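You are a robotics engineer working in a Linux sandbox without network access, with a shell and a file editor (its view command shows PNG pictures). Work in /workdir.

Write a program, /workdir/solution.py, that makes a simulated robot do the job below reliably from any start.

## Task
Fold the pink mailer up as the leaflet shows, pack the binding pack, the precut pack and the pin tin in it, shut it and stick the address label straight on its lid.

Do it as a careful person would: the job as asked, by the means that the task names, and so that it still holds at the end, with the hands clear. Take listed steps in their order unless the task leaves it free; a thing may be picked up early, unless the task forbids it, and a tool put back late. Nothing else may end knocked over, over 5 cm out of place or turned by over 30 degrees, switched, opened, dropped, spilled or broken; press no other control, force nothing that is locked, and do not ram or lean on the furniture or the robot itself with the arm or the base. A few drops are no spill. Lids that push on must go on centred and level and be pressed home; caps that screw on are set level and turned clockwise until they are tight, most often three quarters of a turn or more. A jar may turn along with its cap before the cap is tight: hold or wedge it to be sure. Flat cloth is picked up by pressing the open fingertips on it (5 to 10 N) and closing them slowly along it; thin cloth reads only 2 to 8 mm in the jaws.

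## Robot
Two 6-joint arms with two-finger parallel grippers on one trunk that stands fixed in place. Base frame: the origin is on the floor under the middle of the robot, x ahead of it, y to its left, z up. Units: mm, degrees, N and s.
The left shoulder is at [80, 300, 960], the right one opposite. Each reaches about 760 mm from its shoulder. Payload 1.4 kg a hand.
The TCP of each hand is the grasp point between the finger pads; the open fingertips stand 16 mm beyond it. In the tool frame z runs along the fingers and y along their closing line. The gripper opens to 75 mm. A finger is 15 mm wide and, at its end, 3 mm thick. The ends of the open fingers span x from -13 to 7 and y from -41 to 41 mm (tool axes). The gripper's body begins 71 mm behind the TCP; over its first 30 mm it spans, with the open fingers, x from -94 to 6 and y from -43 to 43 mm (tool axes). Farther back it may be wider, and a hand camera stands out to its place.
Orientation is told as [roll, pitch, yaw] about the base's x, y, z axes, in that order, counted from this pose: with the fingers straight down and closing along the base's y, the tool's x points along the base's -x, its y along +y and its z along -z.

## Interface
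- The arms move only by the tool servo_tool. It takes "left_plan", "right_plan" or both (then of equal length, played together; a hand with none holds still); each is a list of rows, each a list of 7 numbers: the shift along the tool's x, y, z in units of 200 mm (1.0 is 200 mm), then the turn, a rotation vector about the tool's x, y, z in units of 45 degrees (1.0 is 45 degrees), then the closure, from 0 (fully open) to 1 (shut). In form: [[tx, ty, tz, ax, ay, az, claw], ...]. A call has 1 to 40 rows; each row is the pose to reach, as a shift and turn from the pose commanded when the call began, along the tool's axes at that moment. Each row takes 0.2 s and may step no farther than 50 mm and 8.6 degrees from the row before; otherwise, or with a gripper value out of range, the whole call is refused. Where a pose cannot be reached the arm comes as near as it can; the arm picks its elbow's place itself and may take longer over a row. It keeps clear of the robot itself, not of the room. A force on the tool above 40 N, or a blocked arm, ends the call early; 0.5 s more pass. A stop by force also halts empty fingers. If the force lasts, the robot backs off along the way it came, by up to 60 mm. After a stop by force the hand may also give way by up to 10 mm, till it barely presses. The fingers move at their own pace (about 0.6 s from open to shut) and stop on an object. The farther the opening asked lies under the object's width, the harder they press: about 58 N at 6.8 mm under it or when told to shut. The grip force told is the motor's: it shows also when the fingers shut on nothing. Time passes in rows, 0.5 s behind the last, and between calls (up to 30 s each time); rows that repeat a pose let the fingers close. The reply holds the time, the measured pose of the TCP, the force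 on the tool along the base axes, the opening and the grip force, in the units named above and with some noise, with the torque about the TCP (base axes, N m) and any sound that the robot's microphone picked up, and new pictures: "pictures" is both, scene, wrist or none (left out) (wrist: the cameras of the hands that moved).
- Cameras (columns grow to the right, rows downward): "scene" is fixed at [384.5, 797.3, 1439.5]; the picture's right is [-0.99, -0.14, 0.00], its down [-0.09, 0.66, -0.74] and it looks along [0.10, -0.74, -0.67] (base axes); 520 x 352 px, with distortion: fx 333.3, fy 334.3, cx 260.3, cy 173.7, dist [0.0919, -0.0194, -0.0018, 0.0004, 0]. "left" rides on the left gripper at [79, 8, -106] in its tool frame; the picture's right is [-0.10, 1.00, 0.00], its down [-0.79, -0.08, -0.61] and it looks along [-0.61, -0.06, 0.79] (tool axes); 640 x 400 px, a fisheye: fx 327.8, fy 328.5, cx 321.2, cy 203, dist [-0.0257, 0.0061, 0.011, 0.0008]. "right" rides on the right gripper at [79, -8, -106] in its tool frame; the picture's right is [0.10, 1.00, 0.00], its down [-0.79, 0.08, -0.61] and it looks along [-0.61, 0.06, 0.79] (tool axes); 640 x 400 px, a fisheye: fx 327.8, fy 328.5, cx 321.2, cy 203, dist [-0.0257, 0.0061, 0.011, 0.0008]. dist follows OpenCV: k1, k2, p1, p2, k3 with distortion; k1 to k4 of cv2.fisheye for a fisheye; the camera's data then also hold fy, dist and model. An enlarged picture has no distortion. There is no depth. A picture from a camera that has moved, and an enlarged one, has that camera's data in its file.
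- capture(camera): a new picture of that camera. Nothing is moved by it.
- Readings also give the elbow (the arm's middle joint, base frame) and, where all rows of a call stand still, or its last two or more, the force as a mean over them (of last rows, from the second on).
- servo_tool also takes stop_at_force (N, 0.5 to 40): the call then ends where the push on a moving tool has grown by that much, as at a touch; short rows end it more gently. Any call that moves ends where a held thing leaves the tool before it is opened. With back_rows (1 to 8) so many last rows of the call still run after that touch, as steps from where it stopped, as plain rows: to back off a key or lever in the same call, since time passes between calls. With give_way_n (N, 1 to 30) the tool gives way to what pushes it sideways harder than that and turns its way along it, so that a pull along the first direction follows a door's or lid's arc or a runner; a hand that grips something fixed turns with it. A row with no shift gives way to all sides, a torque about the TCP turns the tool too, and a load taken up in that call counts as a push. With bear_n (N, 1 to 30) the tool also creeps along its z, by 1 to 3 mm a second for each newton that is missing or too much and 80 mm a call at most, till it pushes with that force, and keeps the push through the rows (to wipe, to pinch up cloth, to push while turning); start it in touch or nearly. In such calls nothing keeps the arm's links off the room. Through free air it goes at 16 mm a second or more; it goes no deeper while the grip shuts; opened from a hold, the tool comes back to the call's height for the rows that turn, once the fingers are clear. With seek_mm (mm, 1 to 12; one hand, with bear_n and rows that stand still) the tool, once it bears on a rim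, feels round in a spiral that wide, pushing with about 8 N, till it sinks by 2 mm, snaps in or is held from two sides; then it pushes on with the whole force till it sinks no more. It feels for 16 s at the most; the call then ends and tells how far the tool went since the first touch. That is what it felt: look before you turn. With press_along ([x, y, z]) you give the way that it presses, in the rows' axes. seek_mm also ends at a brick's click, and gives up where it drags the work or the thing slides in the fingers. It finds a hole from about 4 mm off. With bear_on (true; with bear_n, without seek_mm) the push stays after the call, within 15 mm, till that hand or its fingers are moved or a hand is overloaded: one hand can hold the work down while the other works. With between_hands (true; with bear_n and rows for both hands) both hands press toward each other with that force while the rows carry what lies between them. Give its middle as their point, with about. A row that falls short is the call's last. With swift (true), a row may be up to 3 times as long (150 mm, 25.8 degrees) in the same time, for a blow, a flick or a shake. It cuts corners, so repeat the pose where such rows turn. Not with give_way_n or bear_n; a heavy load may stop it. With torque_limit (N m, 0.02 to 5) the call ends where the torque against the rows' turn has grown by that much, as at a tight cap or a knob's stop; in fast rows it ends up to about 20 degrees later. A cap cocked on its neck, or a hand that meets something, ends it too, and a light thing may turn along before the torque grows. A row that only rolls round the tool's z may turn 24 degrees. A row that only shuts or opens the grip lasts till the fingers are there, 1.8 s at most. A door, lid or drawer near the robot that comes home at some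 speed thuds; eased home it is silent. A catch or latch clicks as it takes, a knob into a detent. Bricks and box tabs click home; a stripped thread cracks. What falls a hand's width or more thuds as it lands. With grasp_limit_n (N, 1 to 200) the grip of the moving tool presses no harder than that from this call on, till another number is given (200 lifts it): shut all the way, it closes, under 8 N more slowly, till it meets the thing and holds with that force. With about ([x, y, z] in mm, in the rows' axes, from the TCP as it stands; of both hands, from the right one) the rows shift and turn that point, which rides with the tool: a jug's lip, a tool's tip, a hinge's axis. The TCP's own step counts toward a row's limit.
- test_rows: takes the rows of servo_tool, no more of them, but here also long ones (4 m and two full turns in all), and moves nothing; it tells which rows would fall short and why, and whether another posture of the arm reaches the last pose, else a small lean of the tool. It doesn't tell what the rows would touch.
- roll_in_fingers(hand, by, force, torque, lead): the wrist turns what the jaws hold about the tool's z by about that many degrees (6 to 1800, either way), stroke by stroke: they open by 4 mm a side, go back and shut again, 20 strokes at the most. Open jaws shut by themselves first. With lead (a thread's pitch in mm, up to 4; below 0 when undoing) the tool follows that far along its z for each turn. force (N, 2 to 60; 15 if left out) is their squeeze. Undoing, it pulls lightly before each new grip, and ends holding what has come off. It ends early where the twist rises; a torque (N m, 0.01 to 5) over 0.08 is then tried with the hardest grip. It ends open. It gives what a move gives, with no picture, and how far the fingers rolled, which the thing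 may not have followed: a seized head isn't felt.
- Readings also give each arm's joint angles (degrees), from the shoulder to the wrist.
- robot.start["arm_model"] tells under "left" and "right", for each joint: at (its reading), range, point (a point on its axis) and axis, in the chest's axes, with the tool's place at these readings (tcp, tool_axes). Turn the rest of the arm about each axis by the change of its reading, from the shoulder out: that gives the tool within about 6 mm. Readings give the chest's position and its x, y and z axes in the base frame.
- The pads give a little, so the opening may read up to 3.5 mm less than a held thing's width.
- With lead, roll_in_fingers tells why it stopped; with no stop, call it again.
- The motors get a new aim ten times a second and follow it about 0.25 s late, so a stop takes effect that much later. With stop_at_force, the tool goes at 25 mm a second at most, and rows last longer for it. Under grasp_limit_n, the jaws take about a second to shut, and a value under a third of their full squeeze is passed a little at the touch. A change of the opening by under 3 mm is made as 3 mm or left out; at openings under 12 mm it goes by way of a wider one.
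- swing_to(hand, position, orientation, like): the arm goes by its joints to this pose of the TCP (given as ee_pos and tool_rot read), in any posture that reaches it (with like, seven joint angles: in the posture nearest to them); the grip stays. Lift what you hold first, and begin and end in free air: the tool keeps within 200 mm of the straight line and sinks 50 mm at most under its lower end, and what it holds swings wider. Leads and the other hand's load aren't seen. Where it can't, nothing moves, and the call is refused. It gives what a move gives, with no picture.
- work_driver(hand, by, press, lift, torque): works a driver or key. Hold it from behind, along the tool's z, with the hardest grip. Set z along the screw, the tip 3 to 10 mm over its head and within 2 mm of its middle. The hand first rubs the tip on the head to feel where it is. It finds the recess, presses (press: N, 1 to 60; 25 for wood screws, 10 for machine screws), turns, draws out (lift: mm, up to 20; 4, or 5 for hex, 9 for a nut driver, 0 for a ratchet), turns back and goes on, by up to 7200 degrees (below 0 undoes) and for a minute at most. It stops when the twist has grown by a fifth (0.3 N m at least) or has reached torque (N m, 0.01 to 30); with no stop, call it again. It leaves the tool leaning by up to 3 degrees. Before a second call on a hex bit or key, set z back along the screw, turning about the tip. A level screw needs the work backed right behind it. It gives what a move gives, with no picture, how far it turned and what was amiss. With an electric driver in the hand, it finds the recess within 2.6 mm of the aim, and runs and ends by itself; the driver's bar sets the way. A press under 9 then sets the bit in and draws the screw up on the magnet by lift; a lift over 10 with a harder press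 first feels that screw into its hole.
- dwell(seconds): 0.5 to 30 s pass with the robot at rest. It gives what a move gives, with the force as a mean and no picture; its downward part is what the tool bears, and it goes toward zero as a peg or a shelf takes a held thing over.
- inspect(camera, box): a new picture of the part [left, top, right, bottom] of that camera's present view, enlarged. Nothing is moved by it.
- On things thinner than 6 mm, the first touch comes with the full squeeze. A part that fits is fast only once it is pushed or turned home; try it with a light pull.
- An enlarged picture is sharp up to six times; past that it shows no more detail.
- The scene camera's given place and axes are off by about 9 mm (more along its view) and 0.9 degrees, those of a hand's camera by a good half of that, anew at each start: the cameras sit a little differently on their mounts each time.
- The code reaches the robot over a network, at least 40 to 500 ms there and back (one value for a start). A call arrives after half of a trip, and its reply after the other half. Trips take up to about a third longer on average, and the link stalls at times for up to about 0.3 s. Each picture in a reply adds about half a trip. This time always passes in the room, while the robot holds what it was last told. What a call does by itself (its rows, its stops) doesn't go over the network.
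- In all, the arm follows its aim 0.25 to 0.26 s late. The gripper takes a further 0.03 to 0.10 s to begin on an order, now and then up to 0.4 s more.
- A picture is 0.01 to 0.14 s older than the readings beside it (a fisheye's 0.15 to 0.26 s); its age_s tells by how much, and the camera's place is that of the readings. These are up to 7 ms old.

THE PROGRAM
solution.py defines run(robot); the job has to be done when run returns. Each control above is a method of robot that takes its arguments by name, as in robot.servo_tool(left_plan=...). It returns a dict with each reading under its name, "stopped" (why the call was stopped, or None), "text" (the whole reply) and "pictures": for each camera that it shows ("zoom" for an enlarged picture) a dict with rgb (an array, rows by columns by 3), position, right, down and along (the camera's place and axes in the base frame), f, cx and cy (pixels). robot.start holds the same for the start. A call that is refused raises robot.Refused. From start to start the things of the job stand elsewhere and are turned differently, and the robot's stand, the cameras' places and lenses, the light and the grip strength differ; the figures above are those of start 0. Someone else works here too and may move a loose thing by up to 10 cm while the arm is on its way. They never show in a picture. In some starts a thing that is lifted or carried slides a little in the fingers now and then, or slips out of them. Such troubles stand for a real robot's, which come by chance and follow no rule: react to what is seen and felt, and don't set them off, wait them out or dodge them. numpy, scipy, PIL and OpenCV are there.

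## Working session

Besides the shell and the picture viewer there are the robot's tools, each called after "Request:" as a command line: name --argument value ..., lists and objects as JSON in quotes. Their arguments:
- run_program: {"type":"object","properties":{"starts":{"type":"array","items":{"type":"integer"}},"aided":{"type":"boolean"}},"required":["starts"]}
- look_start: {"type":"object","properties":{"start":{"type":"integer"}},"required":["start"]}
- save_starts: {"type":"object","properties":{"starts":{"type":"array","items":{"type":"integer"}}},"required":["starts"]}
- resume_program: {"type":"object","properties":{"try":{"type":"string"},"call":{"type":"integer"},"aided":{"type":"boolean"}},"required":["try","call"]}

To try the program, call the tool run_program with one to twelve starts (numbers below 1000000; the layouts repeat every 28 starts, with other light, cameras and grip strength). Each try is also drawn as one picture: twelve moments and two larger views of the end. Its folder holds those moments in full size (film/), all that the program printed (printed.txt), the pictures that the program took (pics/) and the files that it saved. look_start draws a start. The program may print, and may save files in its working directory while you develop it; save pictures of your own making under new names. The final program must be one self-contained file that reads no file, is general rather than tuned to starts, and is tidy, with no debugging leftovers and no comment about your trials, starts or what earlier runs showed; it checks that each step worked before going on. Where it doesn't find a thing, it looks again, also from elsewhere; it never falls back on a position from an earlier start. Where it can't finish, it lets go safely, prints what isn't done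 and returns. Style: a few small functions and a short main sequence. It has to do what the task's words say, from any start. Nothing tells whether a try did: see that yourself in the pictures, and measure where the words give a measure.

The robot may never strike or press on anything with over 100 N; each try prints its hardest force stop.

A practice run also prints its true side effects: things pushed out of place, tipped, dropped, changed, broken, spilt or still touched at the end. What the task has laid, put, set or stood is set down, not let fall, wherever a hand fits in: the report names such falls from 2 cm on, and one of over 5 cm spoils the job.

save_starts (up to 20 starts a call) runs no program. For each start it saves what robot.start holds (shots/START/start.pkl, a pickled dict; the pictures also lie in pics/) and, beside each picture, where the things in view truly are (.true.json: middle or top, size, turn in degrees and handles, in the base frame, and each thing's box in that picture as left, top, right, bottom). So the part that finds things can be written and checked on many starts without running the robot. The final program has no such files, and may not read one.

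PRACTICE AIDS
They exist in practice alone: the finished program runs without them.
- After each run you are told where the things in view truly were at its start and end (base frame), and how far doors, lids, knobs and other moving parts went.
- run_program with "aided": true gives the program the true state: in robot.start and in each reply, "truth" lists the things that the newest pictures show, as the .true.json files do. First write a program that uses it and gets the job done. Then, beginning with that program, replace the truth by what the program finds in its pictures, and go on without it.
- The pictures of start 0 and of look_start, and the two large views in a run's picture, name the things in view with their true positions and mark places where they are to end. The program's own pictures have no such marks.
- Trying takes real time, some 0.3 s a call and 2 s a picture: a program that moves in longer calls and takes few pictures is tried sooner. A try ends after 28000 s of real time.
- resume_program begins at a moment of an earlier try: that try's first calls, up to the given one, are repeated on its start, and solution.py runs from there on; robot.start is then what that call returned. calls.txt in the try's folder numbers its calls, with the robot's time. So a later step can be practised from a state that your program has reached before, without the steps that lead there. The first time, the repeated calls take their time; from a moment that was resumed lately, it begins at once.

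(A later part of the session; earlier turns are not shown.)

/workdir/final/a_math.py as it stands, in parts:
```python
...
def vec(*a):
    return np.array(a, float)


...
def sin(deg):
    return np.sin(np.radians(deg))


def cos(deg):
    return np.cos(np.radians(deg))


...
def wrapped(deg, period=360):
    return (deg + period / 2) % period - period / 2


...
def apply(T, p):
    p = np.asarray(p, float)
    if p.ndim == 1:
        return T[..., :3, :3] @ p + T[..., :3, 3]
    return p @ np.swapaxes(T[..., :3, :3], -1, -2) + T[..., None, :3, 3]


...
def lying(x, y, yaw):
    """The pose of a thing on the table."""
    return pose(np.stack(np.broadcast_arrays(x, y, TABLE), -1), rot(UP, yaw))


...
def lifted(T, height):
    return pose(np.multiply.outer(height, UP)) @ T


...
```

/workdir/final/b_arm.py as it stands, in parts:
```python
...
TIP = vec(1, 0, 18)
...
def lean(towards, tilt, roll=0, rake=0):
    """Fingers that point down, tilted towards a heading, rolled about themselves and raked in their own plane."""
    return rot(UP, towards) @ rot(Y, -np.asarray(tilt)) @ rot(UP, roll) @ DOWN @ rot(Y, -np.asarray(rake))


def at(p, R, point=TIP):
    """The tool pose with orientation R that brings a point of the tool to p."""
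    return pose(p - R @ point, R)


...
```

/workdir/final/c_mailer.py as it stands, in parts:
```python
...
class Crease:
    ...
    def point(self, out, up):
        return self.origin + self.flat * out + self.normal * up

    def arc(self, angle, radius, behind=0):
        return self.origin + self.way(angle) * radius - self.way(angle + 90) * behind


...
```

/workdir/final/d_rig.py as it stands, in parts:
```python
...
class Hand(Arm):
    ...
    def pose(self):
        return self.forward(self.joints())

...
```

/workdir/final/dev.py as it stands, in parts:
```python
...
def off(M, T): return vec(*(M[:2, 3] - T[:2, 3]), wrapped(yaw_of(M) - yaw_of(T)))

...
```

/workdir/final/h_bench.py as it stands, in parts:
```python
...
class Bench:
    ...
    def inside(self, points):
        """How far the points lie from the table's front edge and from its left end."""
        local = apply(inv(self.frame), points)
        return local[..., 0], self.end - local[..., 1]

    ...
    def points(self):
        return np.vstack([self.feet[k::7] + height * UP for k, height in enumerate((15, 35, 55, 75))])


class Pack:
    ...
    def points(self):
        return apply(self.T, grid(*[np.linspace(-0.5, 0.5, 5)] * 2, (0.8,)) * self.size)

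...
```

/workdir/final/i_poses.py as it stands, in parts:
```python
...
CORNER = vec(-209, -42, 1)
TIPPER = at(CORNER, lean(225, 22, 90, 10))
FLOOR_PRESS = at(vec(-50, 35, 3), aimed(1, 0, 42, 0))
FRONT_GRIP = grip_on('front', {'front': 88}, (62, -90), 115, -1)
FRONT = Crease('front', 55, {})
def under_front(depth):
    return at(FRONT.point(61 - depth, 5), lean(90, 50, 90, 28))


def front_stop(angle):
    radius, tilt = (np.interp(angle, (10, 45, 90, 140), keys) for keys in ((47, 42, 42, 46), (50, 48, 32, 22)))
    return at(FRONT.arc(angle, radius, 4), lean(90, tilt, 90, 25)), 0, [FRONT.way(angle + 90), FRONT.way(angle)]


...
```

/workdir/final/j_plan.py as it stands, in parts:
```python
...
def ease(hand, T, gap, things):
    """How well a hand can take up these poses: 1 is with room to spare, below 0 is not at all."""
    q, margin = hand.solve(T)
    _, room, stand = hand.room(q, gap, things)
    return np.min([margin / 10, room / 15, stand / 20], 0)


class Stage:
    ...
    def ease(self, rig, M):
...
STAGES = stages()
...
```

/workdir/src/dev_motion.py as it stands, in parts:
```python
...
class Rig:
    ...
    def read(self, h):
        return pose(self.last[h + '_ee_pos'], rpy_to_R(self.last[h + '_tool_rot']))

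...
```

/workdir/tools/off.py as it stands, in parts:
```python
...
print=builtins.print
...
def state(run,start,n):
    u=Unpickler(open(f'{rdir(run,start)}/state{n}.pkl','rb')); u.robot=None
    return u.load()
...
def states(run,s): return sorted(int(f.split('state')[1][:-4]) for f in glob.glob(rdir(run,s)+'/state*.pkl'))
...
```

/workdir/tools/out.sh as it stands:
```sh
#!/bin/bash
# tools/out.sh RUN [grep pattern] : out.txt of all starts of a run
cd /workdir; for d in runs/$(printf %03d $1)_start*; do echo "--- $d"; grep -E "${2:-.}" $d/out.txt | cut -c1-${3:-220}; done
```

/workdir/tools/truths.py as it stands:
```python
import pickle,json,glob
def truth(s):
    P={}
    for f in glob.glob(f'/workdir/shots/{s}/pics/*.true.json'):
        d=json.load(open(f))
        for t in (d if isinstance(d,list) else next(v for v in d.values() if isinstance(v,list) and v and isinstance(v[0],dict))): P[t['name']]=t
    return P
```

Request:
run_program --starts '[1,5,14,25]' --aided true

```text
start 1: the program ran to its end; ended at 581 s after 317 calls; force stops 0; side effects: swap box left inner is still touched; picture: runs/060_start1/film.png
truly, at the start (base frame, mm): pink mailer middle [480.0, 1.0, 741.0], turned 49.0 degrees; binding pack middle [279.0, -338.0, 748.0], turned 44.0 degrees; pink mailer inside top [477.0, 3.0, 742.0], turned 49.0 degrees; precut pack middle [478.0, 221.0, 748.0], turned -22.0 degrees; pin tin middle [502.0, 303.0, 748.0], turned -93.0 degrees; address label middle [484.0, -406.0, 815.0], turned -124.0 degrees; pink mailer lid middle [345.0, 116.0, 741.0], turned to 0.0 degrees (shut 90.0, open 0.0); pink mailer left inner wall middle [356.0, -144.0, 741.0], turned to 0.0 degrees (shut 90.0, open 0.0); pink mailer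 left wall top middle [378.0, -119.0, 741.0], turned to 0.0 degrees (shut 90.0, open 0.0); pink mailer left lid wing middle [274.0, 35.0, 741.0], turned to 0.0 degrees (shut 90.0, open 0.0); pink mailer tuck flap middle [281.0, 172.0, 741.0], turned to -0.0 degrees (shut 90.0, open 0.0); pink mailer back wall middle [412.0, 59.0, 741.0], turned to -0.0 degrees (shut 90.0, open 0.0); pink mailer left outer wall middle [399.0, -94.0, 741.0], turned to -0.0 degrees (shut 90.0, open 0.0); pink mailer left back ear middle [338.0, -31.0, 741.0], turned to 0.0 degrees (shut 90.0, open 0.0); pink mailer left front ear middle [471.0, -145.0, 741.0], turned to -0.0 degrees (shut 90.0, open 0.0); pink mailer right lid wing middle [415.0, 200.0, 741.0], turned to 0.0 degrees (shut 90.0, open 0.0)
truly, at the end (base frame, mm): pink mailer middle [363.0, 111.0, 790.0], turned -31.0 degrees; binding pack middle [280.0, -359.0, 748.0], turned 60.0 degrees; pink mailer inside top [365.0, 114.0, 792.0], turned -31.0 degrees; address label middle [484.0, -406.0, 815.0], turned -124.0 degrees; pink mailer left inner wall middle [211.0, 214.0, 751.0], turned to -9.3 degrees (shut 90.0, open 0.0); pink mailer left wall top middle [232.0, 195.0, 767.0], turned to -9.3 degrees (shut 90.0, open 0.0); pink mailer left outer wall middle [259.0, 176.0, 775.0], turned to -10.2 degrees (shut 90.0, open 0.0); pink mailer front wall middle [323.0, 39.0, 758.0], turned to 2.3 degrees (shut 90.0, open 0.0); pink mailer right front ear middle [423.0, -20.0, 767.0], turned to 0.0 degrees (shut 90.0, open 0.0); pink mailer left front ear middle [223.0, 99.0, 751.0], turned to 2.3 degrees (shut 90.0, open 0.0); pink mailer left back ear middle [303.0, 243.0, 813.0], turned to 0.0 degrees (shut 90.0, open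 0.0); pink mailer right outer wall middle [470.0, 48.0, 799.0], turned to -0.0 degrees (shut 90.0, open 0.0); pink mailer right wall top middle [498.0, 30.0, 802.0], turned to -0.0 degrees (shut 90.0, open 0.0); pink mailer right inner wall middle [526.0, 14.0, 804.0], turned to -0.0 degrees (shut 90.0, open 0.0); pink mailer left lid wing middle [353.0, 313.0, 844.0], turned to 0.0 degrees (shut 90.0, open 0.0); pink mailer back wall middle [404.0, 184.0, 822.0], turned to -1.5 degrees (shut 90.0, open 0.0)
truly, parts that move: pink mailer lid turns from 90 (shut) to 0 (open) degrees: 0 at the start, 0 to 0 on the way, 0 at the end; pink mailer left inner wall turns from 90 (shut) to 0 (open) degrees: 0 at the start, -9.3 to 0 on the way, -9.3 at the end; pink mailer left wall top turns from 90 (shut) to 0 (open) degrees: 0 at the start, -9.3 to 0 on the way, -9.3 at the end; pink mailer left lid wing turns from 90 (shut) to 0 (open) degrees: 0 at the start, 0 to 0 on the way, 0 at the end; pink mailer tuck flap turns from 90 (shut) to 0 (open) degrees: -0 at the start, -0 to -0 on the way, 0 at the end; pink mailer back wall turns from 90 (shut) to 0 (open) degrees: -0 at the start, -1.5 to -0 on the way, -1.5 at the end; pink mailer left outer wall turns from 90 (shut) to 0 (open) degrees: -0 at the start, -10.2 to -0 on the way, -10.2 at the end; pink mailer left back ear turns from 90 (shut) to 0 (open) degrees: 0 at the start, 0 to 0 on the way, 0 at the end

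start 5: the program ran to its end; ended at 338 s after 179 calls; force stops 0; side effects: none; picture: runs/060_start5/film.png
truly, at the start (base frame, mm): pink mailer middle [442.0, -127.0, 741.0], turned -95.0 degrees; binding pack middle [499.0, -459.0, 748.0], turned 156.0 degrees; pink mailer inside top [446.0, -128.0, 742.0], turned -95.0 degrees; precut pack middle [550.0, 180.0, 748.0], turned -150.0 degrees; pin tin middle [643.0, 91.0, 748.0], turned 71.0 degrees; address label middle [668.0, -369.0, 815.0], turned -89.0 degrees; pink mailer right front ear middle [344.0, -235.0, 741.0], turned to -0.0 degrees (shut 90.0, open 0.0); pink mailer right inner wall middle [425.0, -317.0, 741.0], turned to 0.0 degrees (shut 90.0, open 0.0); pink mailer right wall top middle [428.0, -284.0, 741.0], turned to 0.0 degrees (shut 90.0, open 0.0); pink mailer right outer wall middle [431.0, -251.0, 741.0], turned to -0.0 degrees (shut 90.0, open 0.0); pink mailer front wall middle [353.0, -119.0, 741.0], turned to 0.0 degrees (shut 90.0, open 0.0); pink mailer right back ear middle [519.0, -252.0, 741.0], turned to 0.0 degrees (shut 90.0, open 0.0); pink mailer back wall middle [531.0, -135.0, 741.0], turned to -0.0 degrees (shut 90.0, open 0.0); pink mailer right lid wing middle [611.0, -252.0, 741.0], turned to 0.0 degrees (shut 90.0, open 0.0); pink mailer left front ear middle [365.0, -3.0, 741.0], turned to -0.0 degrees (shut 90.0, open 0.0); pink mailer left outer wall middle [454.0, -3.0, 741.0], turned to -0.0 degrees (shut 90.0, open 0.0)
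truly, at the end (base frame, mm): pink mailer middle [442.0, -127.0, 741.0], turned -95.0 degrees; binding pack middle [499.0, -459.0, 748.0], turned 156.0 degrees; pink mailer inside top [446.0, -128.0, 742.0], turned -95.0 degrees; precut pack middle [468.0, 351.0, 748.0], turned -179.0 degrees; pin tin middle [612.0, 371.0, 748.0], turned 91.0 degrees; address label middle [668.0, -369.0, 815.0], turned -89.0 degrees; pink mailer right front ear middle [344.0, -235.0, 741.0], turned to -0.0 degrees (shut 90.0, open 0.0); pink mailer right outer wall middle [431.0, -251.0, 741.0], turned to -0.0 degrees (shut 90.0, open 0.0); pink mailer right wall top middle [428.0, -284.0, 741.0], turned to 0.0 degrees (shut 90.0, open 0.0); pink mailer front wall middle [353.0, -119.0, 741.0], turned to 0.0 degrees (shut 90.0, open 0.0); pink mailer right inner wall middle [425.0, -317.0, 741.0], turned to 0.0 degrees (shut 90.0, open 0.0); pink mailer right back ear middle [519.0, -252.0, 741.0], turned to 0.0 degrees (shut 90.0, open 0.0); pink mailer back wall middle [531.0, -135.0, 741.0], turned to -0.0 degrees (shut 90.0, open 0.0); pink mailer left front ear middle [365.0, -3.0, 741.0], turned to -0.0 degrees (shut 90.0, open 0.0); pink mailer left outer wall middle [454.0, -3.0, 741.0], turned to -0.0 degrees (shut 90.0, open 0.0); pink mailer right lid wing middle [611.0, -252.0, 741.0], turned to 0.0 degrees (shut 90.0, open 0.0)
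truly, parts that move: pink mailer right front ear turns from 90 (shut) to 0 (open) degrees: -0 at the start, -0 to -0 on the way, -0 at the end; pink mailer right inner wall turns from 90 (shut) to 0 (open) degrees: 0 at the start, 0 to 0 on the way, 0 at the end; pink mailer right wall top turns from 90 (shut) to 0 (open) degrees: 0 at the start, 0 to 0 on the way, 0 at the end; pink mailer right outer wall turns from 90 (shut) to 0 (open) degrees: -0 at the start, -0 to -0 on the way, -0 at the end; pink mailer front wall turns from 90 (shut) to 0 (open) degrees: 0 at the start, 0 to 0 on the way, 0 at the end; pink mailer right back ear turns from 90 (shut) to 0 (open) degrees: 0 at the start, 0 to 0 on the way, 0 at the end; pink mailer back wall turns from 90 (shut) to 0 (open) degrees: -0 at the start, -0 to -0 on the way, -0 at the end; pink mailer right lid wing turns from 90 (shut) to 0 (open) degrees: 0 at the start, 0 to 0 on the way, 0 at the end

start 14: the program ran to its end; ended at 370 s after 193 calls; force stops 0; side effects: none; picture: runs/060_start14/film.png
truly, at the start (base frame, mm): pink mailer middle [495.0, 171.0, 741.0], turned -156.0 degrees; binding pack middle [400.0, -237.0, 748.0], turned 116.0 degrees; pink mailer inside top [496.0, 167.0, 742.0], turned -156.0 degrees; precut pack middle [354.0, 319.0, 748.0], turned -120.0 degrees; pin tin middle [478.0, 367.0, 748.0], turned -148.0 degrees; address label middle [523.0, -287.0, 815.0], turned -94.0 degrees; pink mailer right front ear middle [352.0, 204.0, 741.0], turned to -0.0 degrees (shut 90.0, open 0.0); pink mailer front wall middle [459.0, 252.0, 741.0], turned to 0.0 degrees (shut 90.0, open 0.0); pink mailer right outer wall middle [381.0, 121.0, 741.0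], turned to -0.0 degrees (shut 90.0, open 0.0); pink mailer right inner wall middle [320.0, 94.0, 741.0], turned to 0.0 degrees (shut 90.0, open 0.0); pink mailer right wall top middle [350.0, 108.0, 741.0], turned to 0.0 degrees (shut 90.0, open 0.0); pink mailer right back ear middle [423.0, 43.0, 741.0], turned to 0.0 degrees (shut 90.0, open 0.0); pink mailer left front ear middle [567.0, 298.0, 741.0], turned to -0.0 degrees (shut 90.0, open 0.0); pink mailer right lid wing middle [467.0, -37.0, 741.0], turned to 0.0 degrees (shut 90.0, open 0.0); pink mailer left outer wall middle [609.0, 221.0, 741.0], turned to -0.0 degrees (shut 90.0, open 0.0); pink mailer back wall middle [531.0, 89.0, 741.0], turned to -0.0 degrees (shut 90.0, open 0.0)
truly, at the end (base frame, mm): pink mailer middle [495.0, 171.0, 741.0], turned -156.0 degrees; binding pack middle [405.0, -351.0, 748.0], turned 148.0 degrees; pink mailer inside top [496.0, 167.0, 742.0], turned -156.0 degrees; precut pack middle [351.0, 492.0, 748.0], turned 27.0 degrees; pin tin middle [471.0, 490.0, 748.0], turned -92.0 degrees; address label middle [523.0, -287.0, 815.0], turned -94.0 degrees; pink mailer front wall middle [459.0, 252.0, 741.0], turned to 0.0 degrees (shut 90.0, open 0.0); pink mailer right front ear middle [352.0, 204.0, 741.0], turned to -0.0 degrees (shut 90.0, open 0.0); pink mailer left front ear middle [567.0, 298.0, 741.0], turned to -0.0 degrees (shut 90.0, open 0.0); pink mailer right outer wall middle [381.0, 121.0, 741.0], turned to -0.0 degrees (shut 90.0, open 0.0); pink mailer left outer wall middle [609.0, 221.0, 741.0], turned to -0.0 degrees (shut 90.0, open 0.0); pink mailer right wall top middle [350.0, 108.0, 741.0], turned to 0.0 degrees (shut 90.0, open 0.0);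 pink mailer left wall top middle [639.0, 234.0, 741.0], turned to 0.0 degrees (shut 90.0, open 0.0); pink mailer right inner wall middle [320.0, 94.0, 741.0], turned to 0.0 degrees (shut 90.0, open 0.0); cone pin middle [410.0, -575.0, 784.0], turned -90.0 degrees; pink mailer left inner wall middle [669.0, 247.0, 741.0], turned to 0.0 degrees (shut 90.0, open 0.0)
truly, parts that move: pink mailer right front ear turns from 90 (shut) to 0 (open) degrees: -0 at the start, -0 to -0 on the way, -0 at the end; pink mailer front wall turns from 90 (shut) to 0 (open) degrees: 0 at the start, 0 to 0 on the way, 0 at the end; pink mailer right outer wall turns from 90 (shut) to 0 (open) degrees: -0 at the start, -0 to -0 on the way, -0 at the end; pink mailer right inner wall turns from 90 (shut) to 0 (open) degrees: 0 at the start, 0 to 0 on the way, 0 at the end; pink mailer right wall top turns from 90 (shut) to 0 (open) degrees: 0 at the start, 0 to 0 on the way, 0 at the end; pink mailer right back ear turns from 90 (shut) to 0 (open) degrees: 0 at the start, 0 to 0 on the way, 0 at the end; pink mailer left front ear turns from 90 (shut) to 0 (open) degrees: -0 at the start, -0 to -0 on the way, -0 at the end; pink mailer right lid wing turns from 90 (shut) to 0 (open) degrees: 0 at the start, 0 to 0 on the way, 0 at the end

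start 25: the program ran to its end; ended at 417 s after 188 calls; force stops 0; side effects: swap box right front ear is still touched; swap box lid is still touched; picture: runs/060_start25/film.png
truly, at the start (base frame, mm): pink mailer middle [512.0, 158.0, 741.0], turned 133.0 degrees; binding pack middle [526.0, -164.0, 748.0], turned -35.0 degrees; pink mailer inside top [509.0, 155.0, 742.0], turned 133.0 degrees; precut pack middle [539.0, 403.0, 748.0], turned -169.0 degrees; pin tin middle [719.0, 289.0, 748.0], turned 127.0 degrees; address label middle [703.0, -185.0, 815.0], turned -96.0 degrees; pink mailer tuck flap middle [318.0, -20.0, 741.0], turned to -0.0 degrees (shut 90.0, open 0.0); pink mailer lid middle [381.0, 37.0, 741.0], turned to -0.0 degrees (shut 90.0, open 0.0); pink mailer right back ear middle [368.0, 184.0, 741.0], turned to 0.0 degrees (shut 90.0, open 0.0); pink mailer right lid wing middle [306.0, 116.0, 741.0], turned to 0.0 degrees (shut 90.0, open 0.0); pink mailer right inner wall middle [382.0, 298.0, 741.0], turned to -0.0 degrees (shut 90.0, open 0.0); pink mailer left lid wing middle [453.0, -43.0, 741.0], turned to 0.0 degrees (shut 90.0, open 0.0); pink mailer right wall top middle [405.0, 274.0, 741.0], turned to -0.0 degrees (shut 90.0, open 0.0); pink mailer right outer wall middle [427.0, 249.0, 741.0], turned to -0.0 degrees (shut 90.0, open 0.0); pink mailer back wall middle [446.0, 97.0, 741.0], turned to -0.0 degrees (shut 90.0, open 0.0); pink mailer right front ear middle [497.0, 303.0, 741.0], turned to -0.0 degrees (shut 90.0, open 0.0)
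truly, at the end (base frame, mm): pink mailer middle [504.0, 179.0, 741.0], turned 160.0 degrees; pink mailer inside top [502.0, 175.0, 742.0], turned 160.0 degrees; precut pack middle [539.0, 403.0, 748.0], turned -169.0 degrees; pin tin middle [571.0, 545.0, 748.0], turned 121.0 degrees; address label middle [703.0, -185.0, 815.0], turned -96.0 degrees; pink mailer right front ear middle [424.0, 302.0, 741.0], turned to -0.0 degrees (shut 90.0, open 0.0); pink mailer lid middle [443.0, 12.0, 741.0], turned to 0.0 degrees (shut 90.0, open 0.0); pink mailer right lid wing middle [341.0, 47.0, 741.0], turned to 0.0 degrees (shut 90.0, open 0.0); pink mailer right outer wall middle [387.0, 222.0, 741.0], turned to 0.0 degrees (shut 90.0, open 0.0); pink mailer right wall top middle [355.0, 233.0, 741.0], turned to -0.0 degrees (shut 90.0, open 0.0); pink mailer tuck flap middle [414.0, -68.0, 741.0], turned to 0.0 degrees (shut 90.0, open 0.0); pink mailer back wall middle [473.0, 95.0, 741.0], turned to -0.0 degrees (shut 90.0, open 0.0); pink mailer right inner wall middle [324.0, 244.0, 741.0], turned to -0.0 degrees (shut 90.0, open 0.0); pink mailer right back ear middle [364.0, 136.0, 741.0], turned to 0.0 degrees (shut 90.0, open 0.0); pink mailer front wall middle [534.0, 263.0, 741.0], turned to 0.0 degrees (shut 90.0, open 0.0); pink mailer left lid wing middle [544.0, -27.0, 741.0], turned to 0.0 degrees (shut 90.0, open 0.0)
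truly, parts that move: pink mailer tuck flap turns from 90 (shut) to 0 (open) degrees: -0 at the start, -0 to -0 on the way, 0 at the end; pink mailer lid turns from 90 (shut) to 0 (open) degrees: -0 at the start, -0 to -0 on the way, 0 at the end; pink mailer right back ear turns from 90 (shut) to 0 (open) degrees: 0 at the start, 0 to 0 on the way, 0 at the end; pink mailer right lid wing turns from 90 (shut) to 0 (open) degrees: 0 at the start, 0 to 0 on the way, 0 at the end; pink mailer right inner wall turns from 90 (shut) to 0 (open) degrees: -0 at the start, -0 to -0 on the way, -0 at the end; pink mailer left lid wing turns from 90 (shut) to 0 (open) degrees: 0 at the start, 0 to 0 on the way, 0 at the end; pink mailer right wall top turns from 90 (shut) to 0 (open) degrees: -0 at the start, -0 to -0 on the way, -0 at the end; pink mailer right outer wall turns from 90 (shut) to 0 (open) degrees: -0 at the start, -0 to -0 on the way, 0 at the end
```

```bash
cd /workdir; tools/out.sh 60
```

```text
--- runs/060_start1
== 0 cal done: call 108 t=221 cpu=8
== 1 survey done: call 139 t=295 cpu=9
[201.  -0.] 320 [('front', [370, 99, -37], 0.3), ('back', [353, -8, -66], 1.1), ('left', [450, 50, -72], 1.5), ('right', [442, -11, -104], 1.3)]
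== 2 plan done: call 139 t=295 cpu=10
[155] put binding pack right [ 280 -360   59] seen [0.4 0.6 0.7] true [280.0, -359.0, 748.0] 0
[176] put pin tin left [400 460   0] seen [ 0.2 -2.3  1.4] true [401.0, 460.0, 748.0] 0
[194] put precut pack left [280 400 -90] seen [ 1.1 -1.3 -1.9] true [281.0, 400.0, 748.0] 0
== 3 clear done: call 194 t=399 cpu=14
[195] look 127/0.94 true [480   1 741  50   0] off [-0.8 -0.5 -0.3] 
[219] look 554/0.95 true [399  32 741  20   0] off [-1.4 -0.5  0.2] 
[244] look 568/0.91 true [366 118 741 -21   0] off [-2.1 -1.2  0.5] 
[259] look 234/0.95 true [366 104 741 -31   0] off [-1.3 -2.   0.7] 
[274] look 229/0.92 true [372 103 741 -36   0] off [-1.9 -1.1  0.6] 
== 4 drag done: call 274 t=531 cpu=17
[284] look 417/0.91 true [372 103 741 -36   0] off [-2.3 -1.3  0.6] 
overhang -25.125761203832553
[289] peek depth 0 push [-0.5 -0.3 -1.8] true [372 103 741 -36   0] off [-2.3 -1.3  0.6] 
[294] peek depth -5 push [-0.8 -0.5 -3.9] true [370 104 757 -35   9] off [-0.3 -2.3 -0.4] li=-4(0) lt=-4(0) lo=-5(0)
[301] peek depth -10 push [ 0.7 -0.5 -2.2] true [368 105 765 -34  13] off [ 1.7 -3.3 -1.4] li=-5(0) lt=-5(0) lo=-8(0)
[308] peek depth -15 push [ 0.4 -0.6 -3.9] true [366 108 777 -33  17] off [ 3.7 -6.3 -2.4] li=-7(0) lt=-7(0) lo=-9(0)
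[315] peek depth -20 push [ 0.8 -0.5 -3.7] true [363 111 790 -31  22] off [ 6.7 -9.3 -4.4] li=-9(0) lt=-9(0) lo=-10(0)
== 5 seesaw done: call 317 t=580 cpu=18
--- runs/060_start14
== 0 cal done: call 107 t=192 cpu=8
== 1 survey done: call 138 t=264 cpu=9
[254.  -0.] 426 [('front', [400, 72, -45], 0.9), ('back', [399, 10, -62], 1.0), ('left', [450, 50, -72], 1.8), ('right', [426, 79, -100], 1.1)]
== 2 plan done: call 138 t=264 cpu=10
[154] put binding pack right [ 420 -340  -30] seen [ 2.7 -0.3  0.9] true [405.0, -351.0, 748.0] 0
[174] put pin tin left [460 500  90] seen [ 0.8  0.1 -0.5] true [471.0, 490.0, 748.0] 0
[192] put precut pack left [340 500 119] seen [ 1.6 -1.1 -3.9] true [351.0, 492.0, 748.0] 0
== 3 clear done: call 192 t=370 cpu=14
[193] look 307/0.98 true [ 495  171  741 -156    0] off [-5.1 10.7  1.2] 
== FAILED in drag at call 193: Failed('the left hand cannot reach its work') ['drag_to_edge:1416', 'drag:1387', 'travel:446', 'move:406', 'move:495', 'motor_pose:402']
--- runs/060_start25
== 0 cal done: call 109 t=235 cpu=8
== 1 survey done: call 140 t=310 cpu=9
[346.  -0.] 474 [('front', [468, -9, -57], 0.9), ('back', [449, 19, -58], 1.1), ('left', [450, 50, -72], 2.5), ('right', [450, -20, -104], 1.6)]
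== 2 plan done: call 140 t=310 cpu=10
[158] put binding pack right [ 540 -300  -59] seen [ 1.4 -1.  -1.3] true [544.0, -305.0, 748.0] 0
[177] put pin tin left [560 540 -59] seen [5.8 2.1 3.4] true [571.0, 545.0, 748.0] 0
== 3 clear done: call 177 t=387 cpu=12
[178] look 215/0.96 true [512 158 741 133   0] off [-6.   4.  -0.1] 
== FAILED in drag at call 188: Failed('the right hand cannot reach its work') ['drag_to_edge:1416', 'drag:1396', 'go:1381', 'move:495', 'motor_pose:402']
--- runs/060_start5
== 0 cal done: call 108 t=196 cpu=8
== 1 survey done: call 139 t=267 cpu=9
[360.   0.] 268 [('front', [482, 9, -57], 1.2), ('back', [465, 55, -54], 1.1), ('left', [450, 50, -72], 1.3), ('right', [450, -20, -104], 1.7)]
== 2 plan done: call 139 t=267 cpu=10
[158] put pin tin left [620 360  90] seen [ 1.4 -2.  -2.9] true [612.0, 371.0, 748.0] 0
[176] put precut pack left [480 340   0] seen [-0.5  0.1  1.6] true [468.0, 351.0, 748.0] 0
== 3 clear done: call 176 t=330 cpu=13
[177] look 247/0.96 true [ 442 -127  741  -95    0] off [10.  -3.1 -0.7] 
== FAILED in drag at call 179: Failed('the left hand cannot reach its work') ['drag_to_edge:1416', 'drag:1387', 'travel:446', 'move:406', 'move:495', 'motor_pose:402']
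```

```bash
cd /workdir && cat > /tmp/p3.py <<'E'
exec(open('/workdir/tools/off.py').read())
for s in (1,14,25,5):
    rig=state(60,s,states(60,s)[3])[0]; st=STAGES['front']; things=cKDTree(rig.bench.points())
    for yaw in (-10,-20,-30):
        out=[]
        for y in (-60,0,60,120):
            M=lying(400,y,yaw); M=pose(X*(-25-rig.bench.inside(apply(M,CORNER))[0]))@M
            e=[min(float(ease(h,M@T,30,things)) for T in Ts) for h,Ts in zip(rig.hands*2,([TIPPER],[under_front(-25),under_front(15)],[FLOOR_PRESS],[front_stop(45)[0],front_stop(140)[0],FRONT_GRIP]))]
            out.append(f'y{y}: {st.ease(rig,M):.1f} {np.round(e,1)}')
        print(s,yaw,int(M[0,3]),*out)
E
python3 /tmp/p3.py
```

```text
1 -10 388 y-60: -5.0 [-1.1 -4.2  0.7 -5. ] y0: -6.2 [-1.1 -5.3  0.7 -6.2] y60: -5.8 [-1.1 -5.8  0.7 -4.8] y120: -5.2 [-1.1 -5.2  0.7 -3.5]
1 -20 386 y-60: -6.2 [-0.6 -5.3  1.3 -6.2] y0: -5.9 [-0.6 -5.9  1.3 -4.5] y60: -4.8 [-0.6 -4.8  1.3 -2.9] y120: -3.1 [-0.6 -3.1  1.3 -1.6]
1 -30 377 y-60: -5.6 [ 0.2 -5.6  1.8 -4.5] y0: -4.7 [ 0.2 -4.7  1.8 -2.6] y60: -2.5 [ 0.2 -2.5  1.8 -0.9] y120: -0.6 [ 0.2 -0.6  1.7  0.3]Traceback (most recent call last):
  File "/tmp/p3.py", line 3, in <module>
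    rig=state(60,s,states(60,s)[3])[0]; st=STAGES['front']; things=cKDTree(rig.bench.points())
                   ~~~~~~~~~~~~^^^
IndexError: list index out of range
```

```bash
cd /workdir && cat >> tools/off.py <<'E'
def hand_cloud(gap=0):
    P=[]
    for z in np.arange(18,-52,-3.):
        lo=np.interp(-z,(-18,35,48),(-5,-55,-94)); th=np.interp(-z,(-18,4,28,50),(3,6.5,14,22))
        P+=[(x,s*(gap/2+y),z) for x in np.linspace(lo,7,int((7-lo)/8)+2) for y in (0,th if True else 0) for s in (1,-1)]
    P+=[(x,y,z) for x in np.linspace(-96,6,10) for y in np.linspace(-43,43,7) for z in (-58,-82)]
    P+=[(-44+28*cos(a),28*sin(a),z) for a in range(0,360,30) for z in (-90,-110,-130,-150,-180)]
    P+=[(x,y,z) for x in (64,79,94) for y in (-20,0,20) for z in (-100,-130)]+[(x,0,-110) for x in (0,20,40)]
    return np.array(P)
E
cat > /tmp/p3.py <<'E'
exec(open('/workdir/tools/off.py').read())
rng=np.random.default_rng(0); N=20000; H=hand_cloud()
par=np.c_[rng.uniform(20,120,N),rng.uniform(20,65,N),rng.uniform(-130,130,N)].round()
R=lean(*par.T); P=(H-TIP)@np.swapaxes(R,1,2)+(0,0,6)
ok=P[...,2].min(1)>2
depth=-np.where(P[...,2]>32,P[...,1],-999).max(1)
for s in (1,5):
  rig=state(60,s,states(60,s)[2])[0]; things=cKDTree(rig.bench.points())
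  for yaw in (-20,-28):
    for y in (0,80,160):
        M=lying(400,y,yaw); M=pose(X*(-25-rig.bench.inside(apply(M,CORNER))[0]))@M
        e=np.min([ease(rig.right,M@at(vec(45,v,6),R),0,things) for v in (-150,-95)],0)
        sc=np.where(ok&(e>0.9),depth,-99); k=np.argsort(-sc)[:3]
        print(s,yaw,y,[(par[i].tolist(),int(sc[i])) for i in k])
E
python3 /tmp/p3.py
```

```text
1 -20 0 [([83.0, 62.0, -87.0], 25), ([75.0, 62.0, -82.0], 25), ([91.0, 60.0, -91.0], 25)]
1 -20 80 [([83.0, 62.0, -87.0], 25), ([75.0, 62.0, -82.0], 25), ([91.0, 60.0, -91.0], 25)]
1 -20 160 [([92.0, 63.0, 89.0], 27), ([90.0, 61.0, 91.0], 26), ([83.0, 62.0, -87.0], 25)]
1 -28 0 [([83.0, 62.0, -87.0], 25), ([91.0, 60.0, -91.0], 25), ([91.0, 59.0, -94.0], 25)]
1 -28 80 [([91.0, 60.0, -91.0], 25), ([91.0, 59.0, -94.0], 25), ([85.0, 61.0, -86.0], 25)]
1 -28 160 [([91.0, 60.0, -91.0], 25), ([91.0, 59.0, -94.0], 25), ([85.0, 61.0, -86.0], 25)]
5 -20 0 [([83.0, 62.0, -87.0], 25), ([75.0, 62.0, -82.0], 25), ([91.0, 60.0, -91.0], 25)]
5 -20 80 [([83.0, 62.0, -87.0], 25), ([75.0, 62.0, -82.0], 25), ([91.0, 60.0, -91.0], 25)]
5 -20 160 [([83.0, 62.0, -87.0], 25), ([75.0, 62.0, -82.0], 25), ([91.0, 60.0, -91.0], 25)]
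5 -28 0 [([83.0, 62.0, -87.0], 25), ([75.0, 62.0, -82.0], 25), ([91.0, 60.0, -91.0], 25)]
5 -28 80 [([83.0, 62.0, -87.0], 25), ([75.0, 62.0, -82.0], 25), ([91.0, 60.0, -91.0], 25)]
5 -28 160 [([92.0, 63.0, 89.0], 27), ([90.0, 61.0, 91.0], 26), ([83.0, 62.0, -87.0], 25)]
```

```bash
cd /workdir && cat > /tmp/p3.py <<'E'
exec(open('/workdir/tools/off.py').read())
H=hand_cloud()
print('low',[(rk,round(((H-TIP)@lean(90,52,-90,rk).T)[:,2].min(),1), (lean(90,52,-90,rk)[:,2]).round(2)) for rk in (-20,0,20)])
for s in (1,14,5):
  rig=state(60,s,states(60,s)[2])[0]; things=cKDTree(rig.bench.points())
  for yaw in (-15,-25):
    for y in (0,80):
        M=lying(400,y,yaw); M=pose(X*(-25-rig.bench.inside(apply(M,CORNER))[0]))@M
        out=[]
        for rk in (-20,0,20):
            Ts=[at(FRONT.point(86,6),lean(90,52,-90,rk))]+[at(FRONT.arc(a,44,4),lean(90,t,-90,rk)) for a,t in ((45,45),(90,25),(140,15))]+[at(FRONT.arc(88,31),lean(90,2,-90,rk))]
            out.append(ease(rig.right,M@np.array(Ts),0,things).round(1))
        print(s,yaw,y,*out)
rig=state(60,1,states(60,1)[2])[0]; things=cKDTree(rig.bench.points()); rng=np.random.default_rng(0); N=20000
par=np.c_[rng.uniform(-180,180,N),rng.uniform(0,50,N),rng.uniform(-180,180,N)].round(); par[:,2]=wrapped(par[:,2]-par[:,0]); R=lean(*par.T)
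for oh in (22,30):
    M=lying(400,60,-20); M=pose(X*(-oh-rig.bench.inside(apply(M,CORNER))[0]))@M
    e=np.min([ease(rig.left,lifted(M@at(CORNER,R),z),0,things) for z in (30,-20)],0); k=np.argsort(-e)[:4]
    print(oh,[(par[i].tolist(),e[i].round(1),R[i,:,2].round(2),R[i,:,0].round(2)) for i in k])
E
python3 /tmp/p3.py
```

```text
low [(-20, np.float64(-10.3), array([-0.34,  0.74, -0.58])), (0, np.float64(-2.4), array([ 0.  ,  0.79, -0.62])), (20, np.float64(-3.6), array([ 0.34,  0.74, -0.58]))]
1 -15 0 [0.9 3.9 2.6 0.7 0.2] [3.1 4.7 6.1 4.3 3.4] [3.1 3.7 5.4 6.3 6. ]
1 -15 80 [ 3.2  3.9  1.5 -0.8 -1.5] [4.2 5.2 5.1 2.4 1.3] [3.3 4.3 5.6 5.1 4. ]
1 -25 0 [0.6 3.9 4.4 2.6 1.9] [3.5 4.3 6.3 5.6 4.1] [1.7 2.6 4.7 5.7 5.6]
1 -25 80 [3.4 4.1 3.9 1.2 0.4] [3.5 4.7 5.9 3.8 2.6] [1.9 3.3 4.7 4.9 4.5]
14 -15 0 [-1.5 -0.   0.  -1.8 -2.3] [-0.5 -0.3  2.7  1.9  1. ] [0.2 0.4 4.1 5.3 4.4]
14 -15 80 [-0.2  1.8 -0.8 -3.1 -3.7] [ 1.   4.2  2.9  0.3 -0.7] [2.2 4.5 6.2 3.2 2.1]
14 -25 0 [-0.6 -0.2  1.1  0.2 -1. ] [0.8 0.5 2.4 3.4 2.4] [3.  3.  4.5 6.  5. ]
14 -25 80 [ 0.7  3.1  1.6 -1.  -1.8] [2.9 4.2 4.9 1.7 0.6] [3.3 4.5 5.7 4.  2.8]
5 -15 0 [-3.1 -3.6 -5.3 -6.9 -7.4] [ 2.1  1.3 -1.1 -3.1 -3.9] [ 4.6  5.4  2.8  0.5 -0.3]
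5 -15 80 [-2.7 -3.7 -6.1 -8.1 -8.7] [ 2.4  0.9 -2.2 -4.6 -5.5] [ 5.1  4.7  1.3 -1.3 -2.3]
5 -25 0 [ 0.1 -0.5 -3.  -5.1 -5.7] [ 4.2  4.1  0.8 -1.7 -2.6] [5.5 5.8 4.2 1.4 0.4]
5 -25 80 [ 1.2 -0.5 -3.7 -6.2 -6.9] [ 4.7  3.6 -0.3 -3.2 -4.2] [ 5.3  5.6  2.6 -0.5 -1.6]
22 [([179.0, 49.0, -135.0], np.float64(0.8), array([-0.75,  0.01, -0.66]), array([-0.48, -0.7 ,  0.53])), ([175.0, 48.0, -123.0], np.float64(0.8), array([-0.74,  0.06, -0.67]), array([-0.44, -0.8 ,  0.4 ])), ([175.0, 47.0, -124.0], np.float64(0.8), array([-0.73,  0.06, -0.68]), array([-0.45, -0.79,  0.41])), ([172.0, 47.0, -120.0], np.float64(0.8), array([-0.72,  0.1 , -0.68]), array([-0.46, -0.81,  0.37]))]
30 [([179.0, 49.0, -135.0], np.float64(0.4), array([-0.75,  0.01, -0.66]), array([-0.48, -0.7 ,  0.53])), ([175.0, 48.0, -123.0], np.float64(0.4), array([-0.74,  0.06, -0.67]), array([-0.44, -0.8 ,  0.4 ])), ([176.0, 49.0, -80.0], np.float64(0.4), array([-0.75,  0.05, -0.66]), array([ 0.04, -0.99, -0.13])), ([172.0, 50.0, -79.0], np.float64(0.4), array([-0.76,  0.11, -0.64]), array([-0.02, -0.99, -0.15]))]
```

```bash
cd /workdir && grep -n "def press" -A8 src/*.py | head -30; grep -n "def unpress" -A5 src/*.py; cat exp/e22.py exp/e23.py exp/e24.py | head -60
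```

```text
src/dev3.py:46:def press(g, h, T, force=15, gap=0):
src/dev3.py-47-    g.ttravel(h, lifted(T, 70), claw=1 - gap / 75)
src/dev3.py-48-    go(g, h, lifted(T, 15), step=20)
src/dev3.py-49-    go(g, h, T, load(h, T, (0, 0, -force)), step=10, hold=1)
src/dev3.py-50-
src/dev3.py-51-def unpress(g, h, T, up=70):
src/dev3.py-52-    go(g, h, T, lifted(T, 15), lifted(T, up), step=20)
src/dev3.py-53-
src/dev3.py-54-def slide(g, h, M0, M1, spot, yaw0, force=8, tilt=0):
src/dev3.py:51:def unpress(g, h, T, up=70):
src/dev3.py-52-    go(g, h, T, lifted(T, 15), lifted(T, up), step=20)
src/dev3.py-53-
src/dev3.py-54-def slide(g, h, M0, M1, spot, yaw0, force=8, tilt=0):
src/dev3.py-55-    turn = (rotvec(M1[:3, :3] @ M0[:3, :3].T)[2] + 180) % 360 - 180
src/dev3.py-56-    p0, p1 = apply(M0, (*spot, 2)), apply(M1, (*spot, 2))
RESUME = (44, 288)
def main(g):
    box.G = side_grip('left')
    ear(g, 'right', 'front', 150, dwell=1)
    ear(g, 'right', 'front', 150, dwell=4)
    ear(g, 'right', 'back', 172, dwell=1)
    T = side_wall(g, 'right')
    go(g, 'right', lifted(T, 100))
    T = box.M @ box.G
    go(g, 'left', T, (T, 25), hold=2); go(g, 'left', lifted(T, 100)); observe(g, 'up'); g.look('', None, 'left'); g.look('', None, 'right')
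RESUME = (45, 334)
def main(g):
    box.G = side_grip('left'); box.angles['right back ear'] = 90
    T = side_wall(g, 'right')
    go(g, 'right', lifted(T, 100))
    T = box.M @ box.G
    go(g, 'left', T, (T, 25), hold=2); go(g, 'left', lifted(T, 100)); observe(g, 'up'); g.look('', None, 'left'); g.look('', None, 'right')
RESUME = (46, 362)
def main(g):
    box.G = side_grip('left'); h = 'right'
    M0 = box.M; C = Crease(M0, h + ' outer', -12)
    T = lambda z: at(C.p(-2.4, z), aim(h, 0, 0, 90, 25))
    done = False
    for grip in (15, 30, 60):
        r = go(g, h, (T(14), 0), hold=6, grasp_limit_n=grip); g.rep(h, f'pinch {grip}'); observe(g); box.M = M0
        if 'click' in r.get('heard', ''): done = True; break
        if r[h + '_finger_gap'] < 7.5: break
    for F in (8, 12, 15):
        if done: break
        r = go(g, h, (load(h, T(12), (0, 0, -F)), 0), step=4, hold=3, grasp_limit_n=5); g.rep(h, f'press {F}'); observe(g); box.M = M0
        if 'click' in r.get('heard', ''): break
    go(g, h, (T(10), 0), (T(10), 20), (T(25), 20), hold=1)
    go(g, 'right', lifted(T(25), 100))
    T = box.M @ box.G
    go(g, 'left', T, (T, 25), hold=2); go(g, 'left', lifted(T, 100)); observe(g, 'up'); g.look('', None, 'left'); g.look('', None, 'right')
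```

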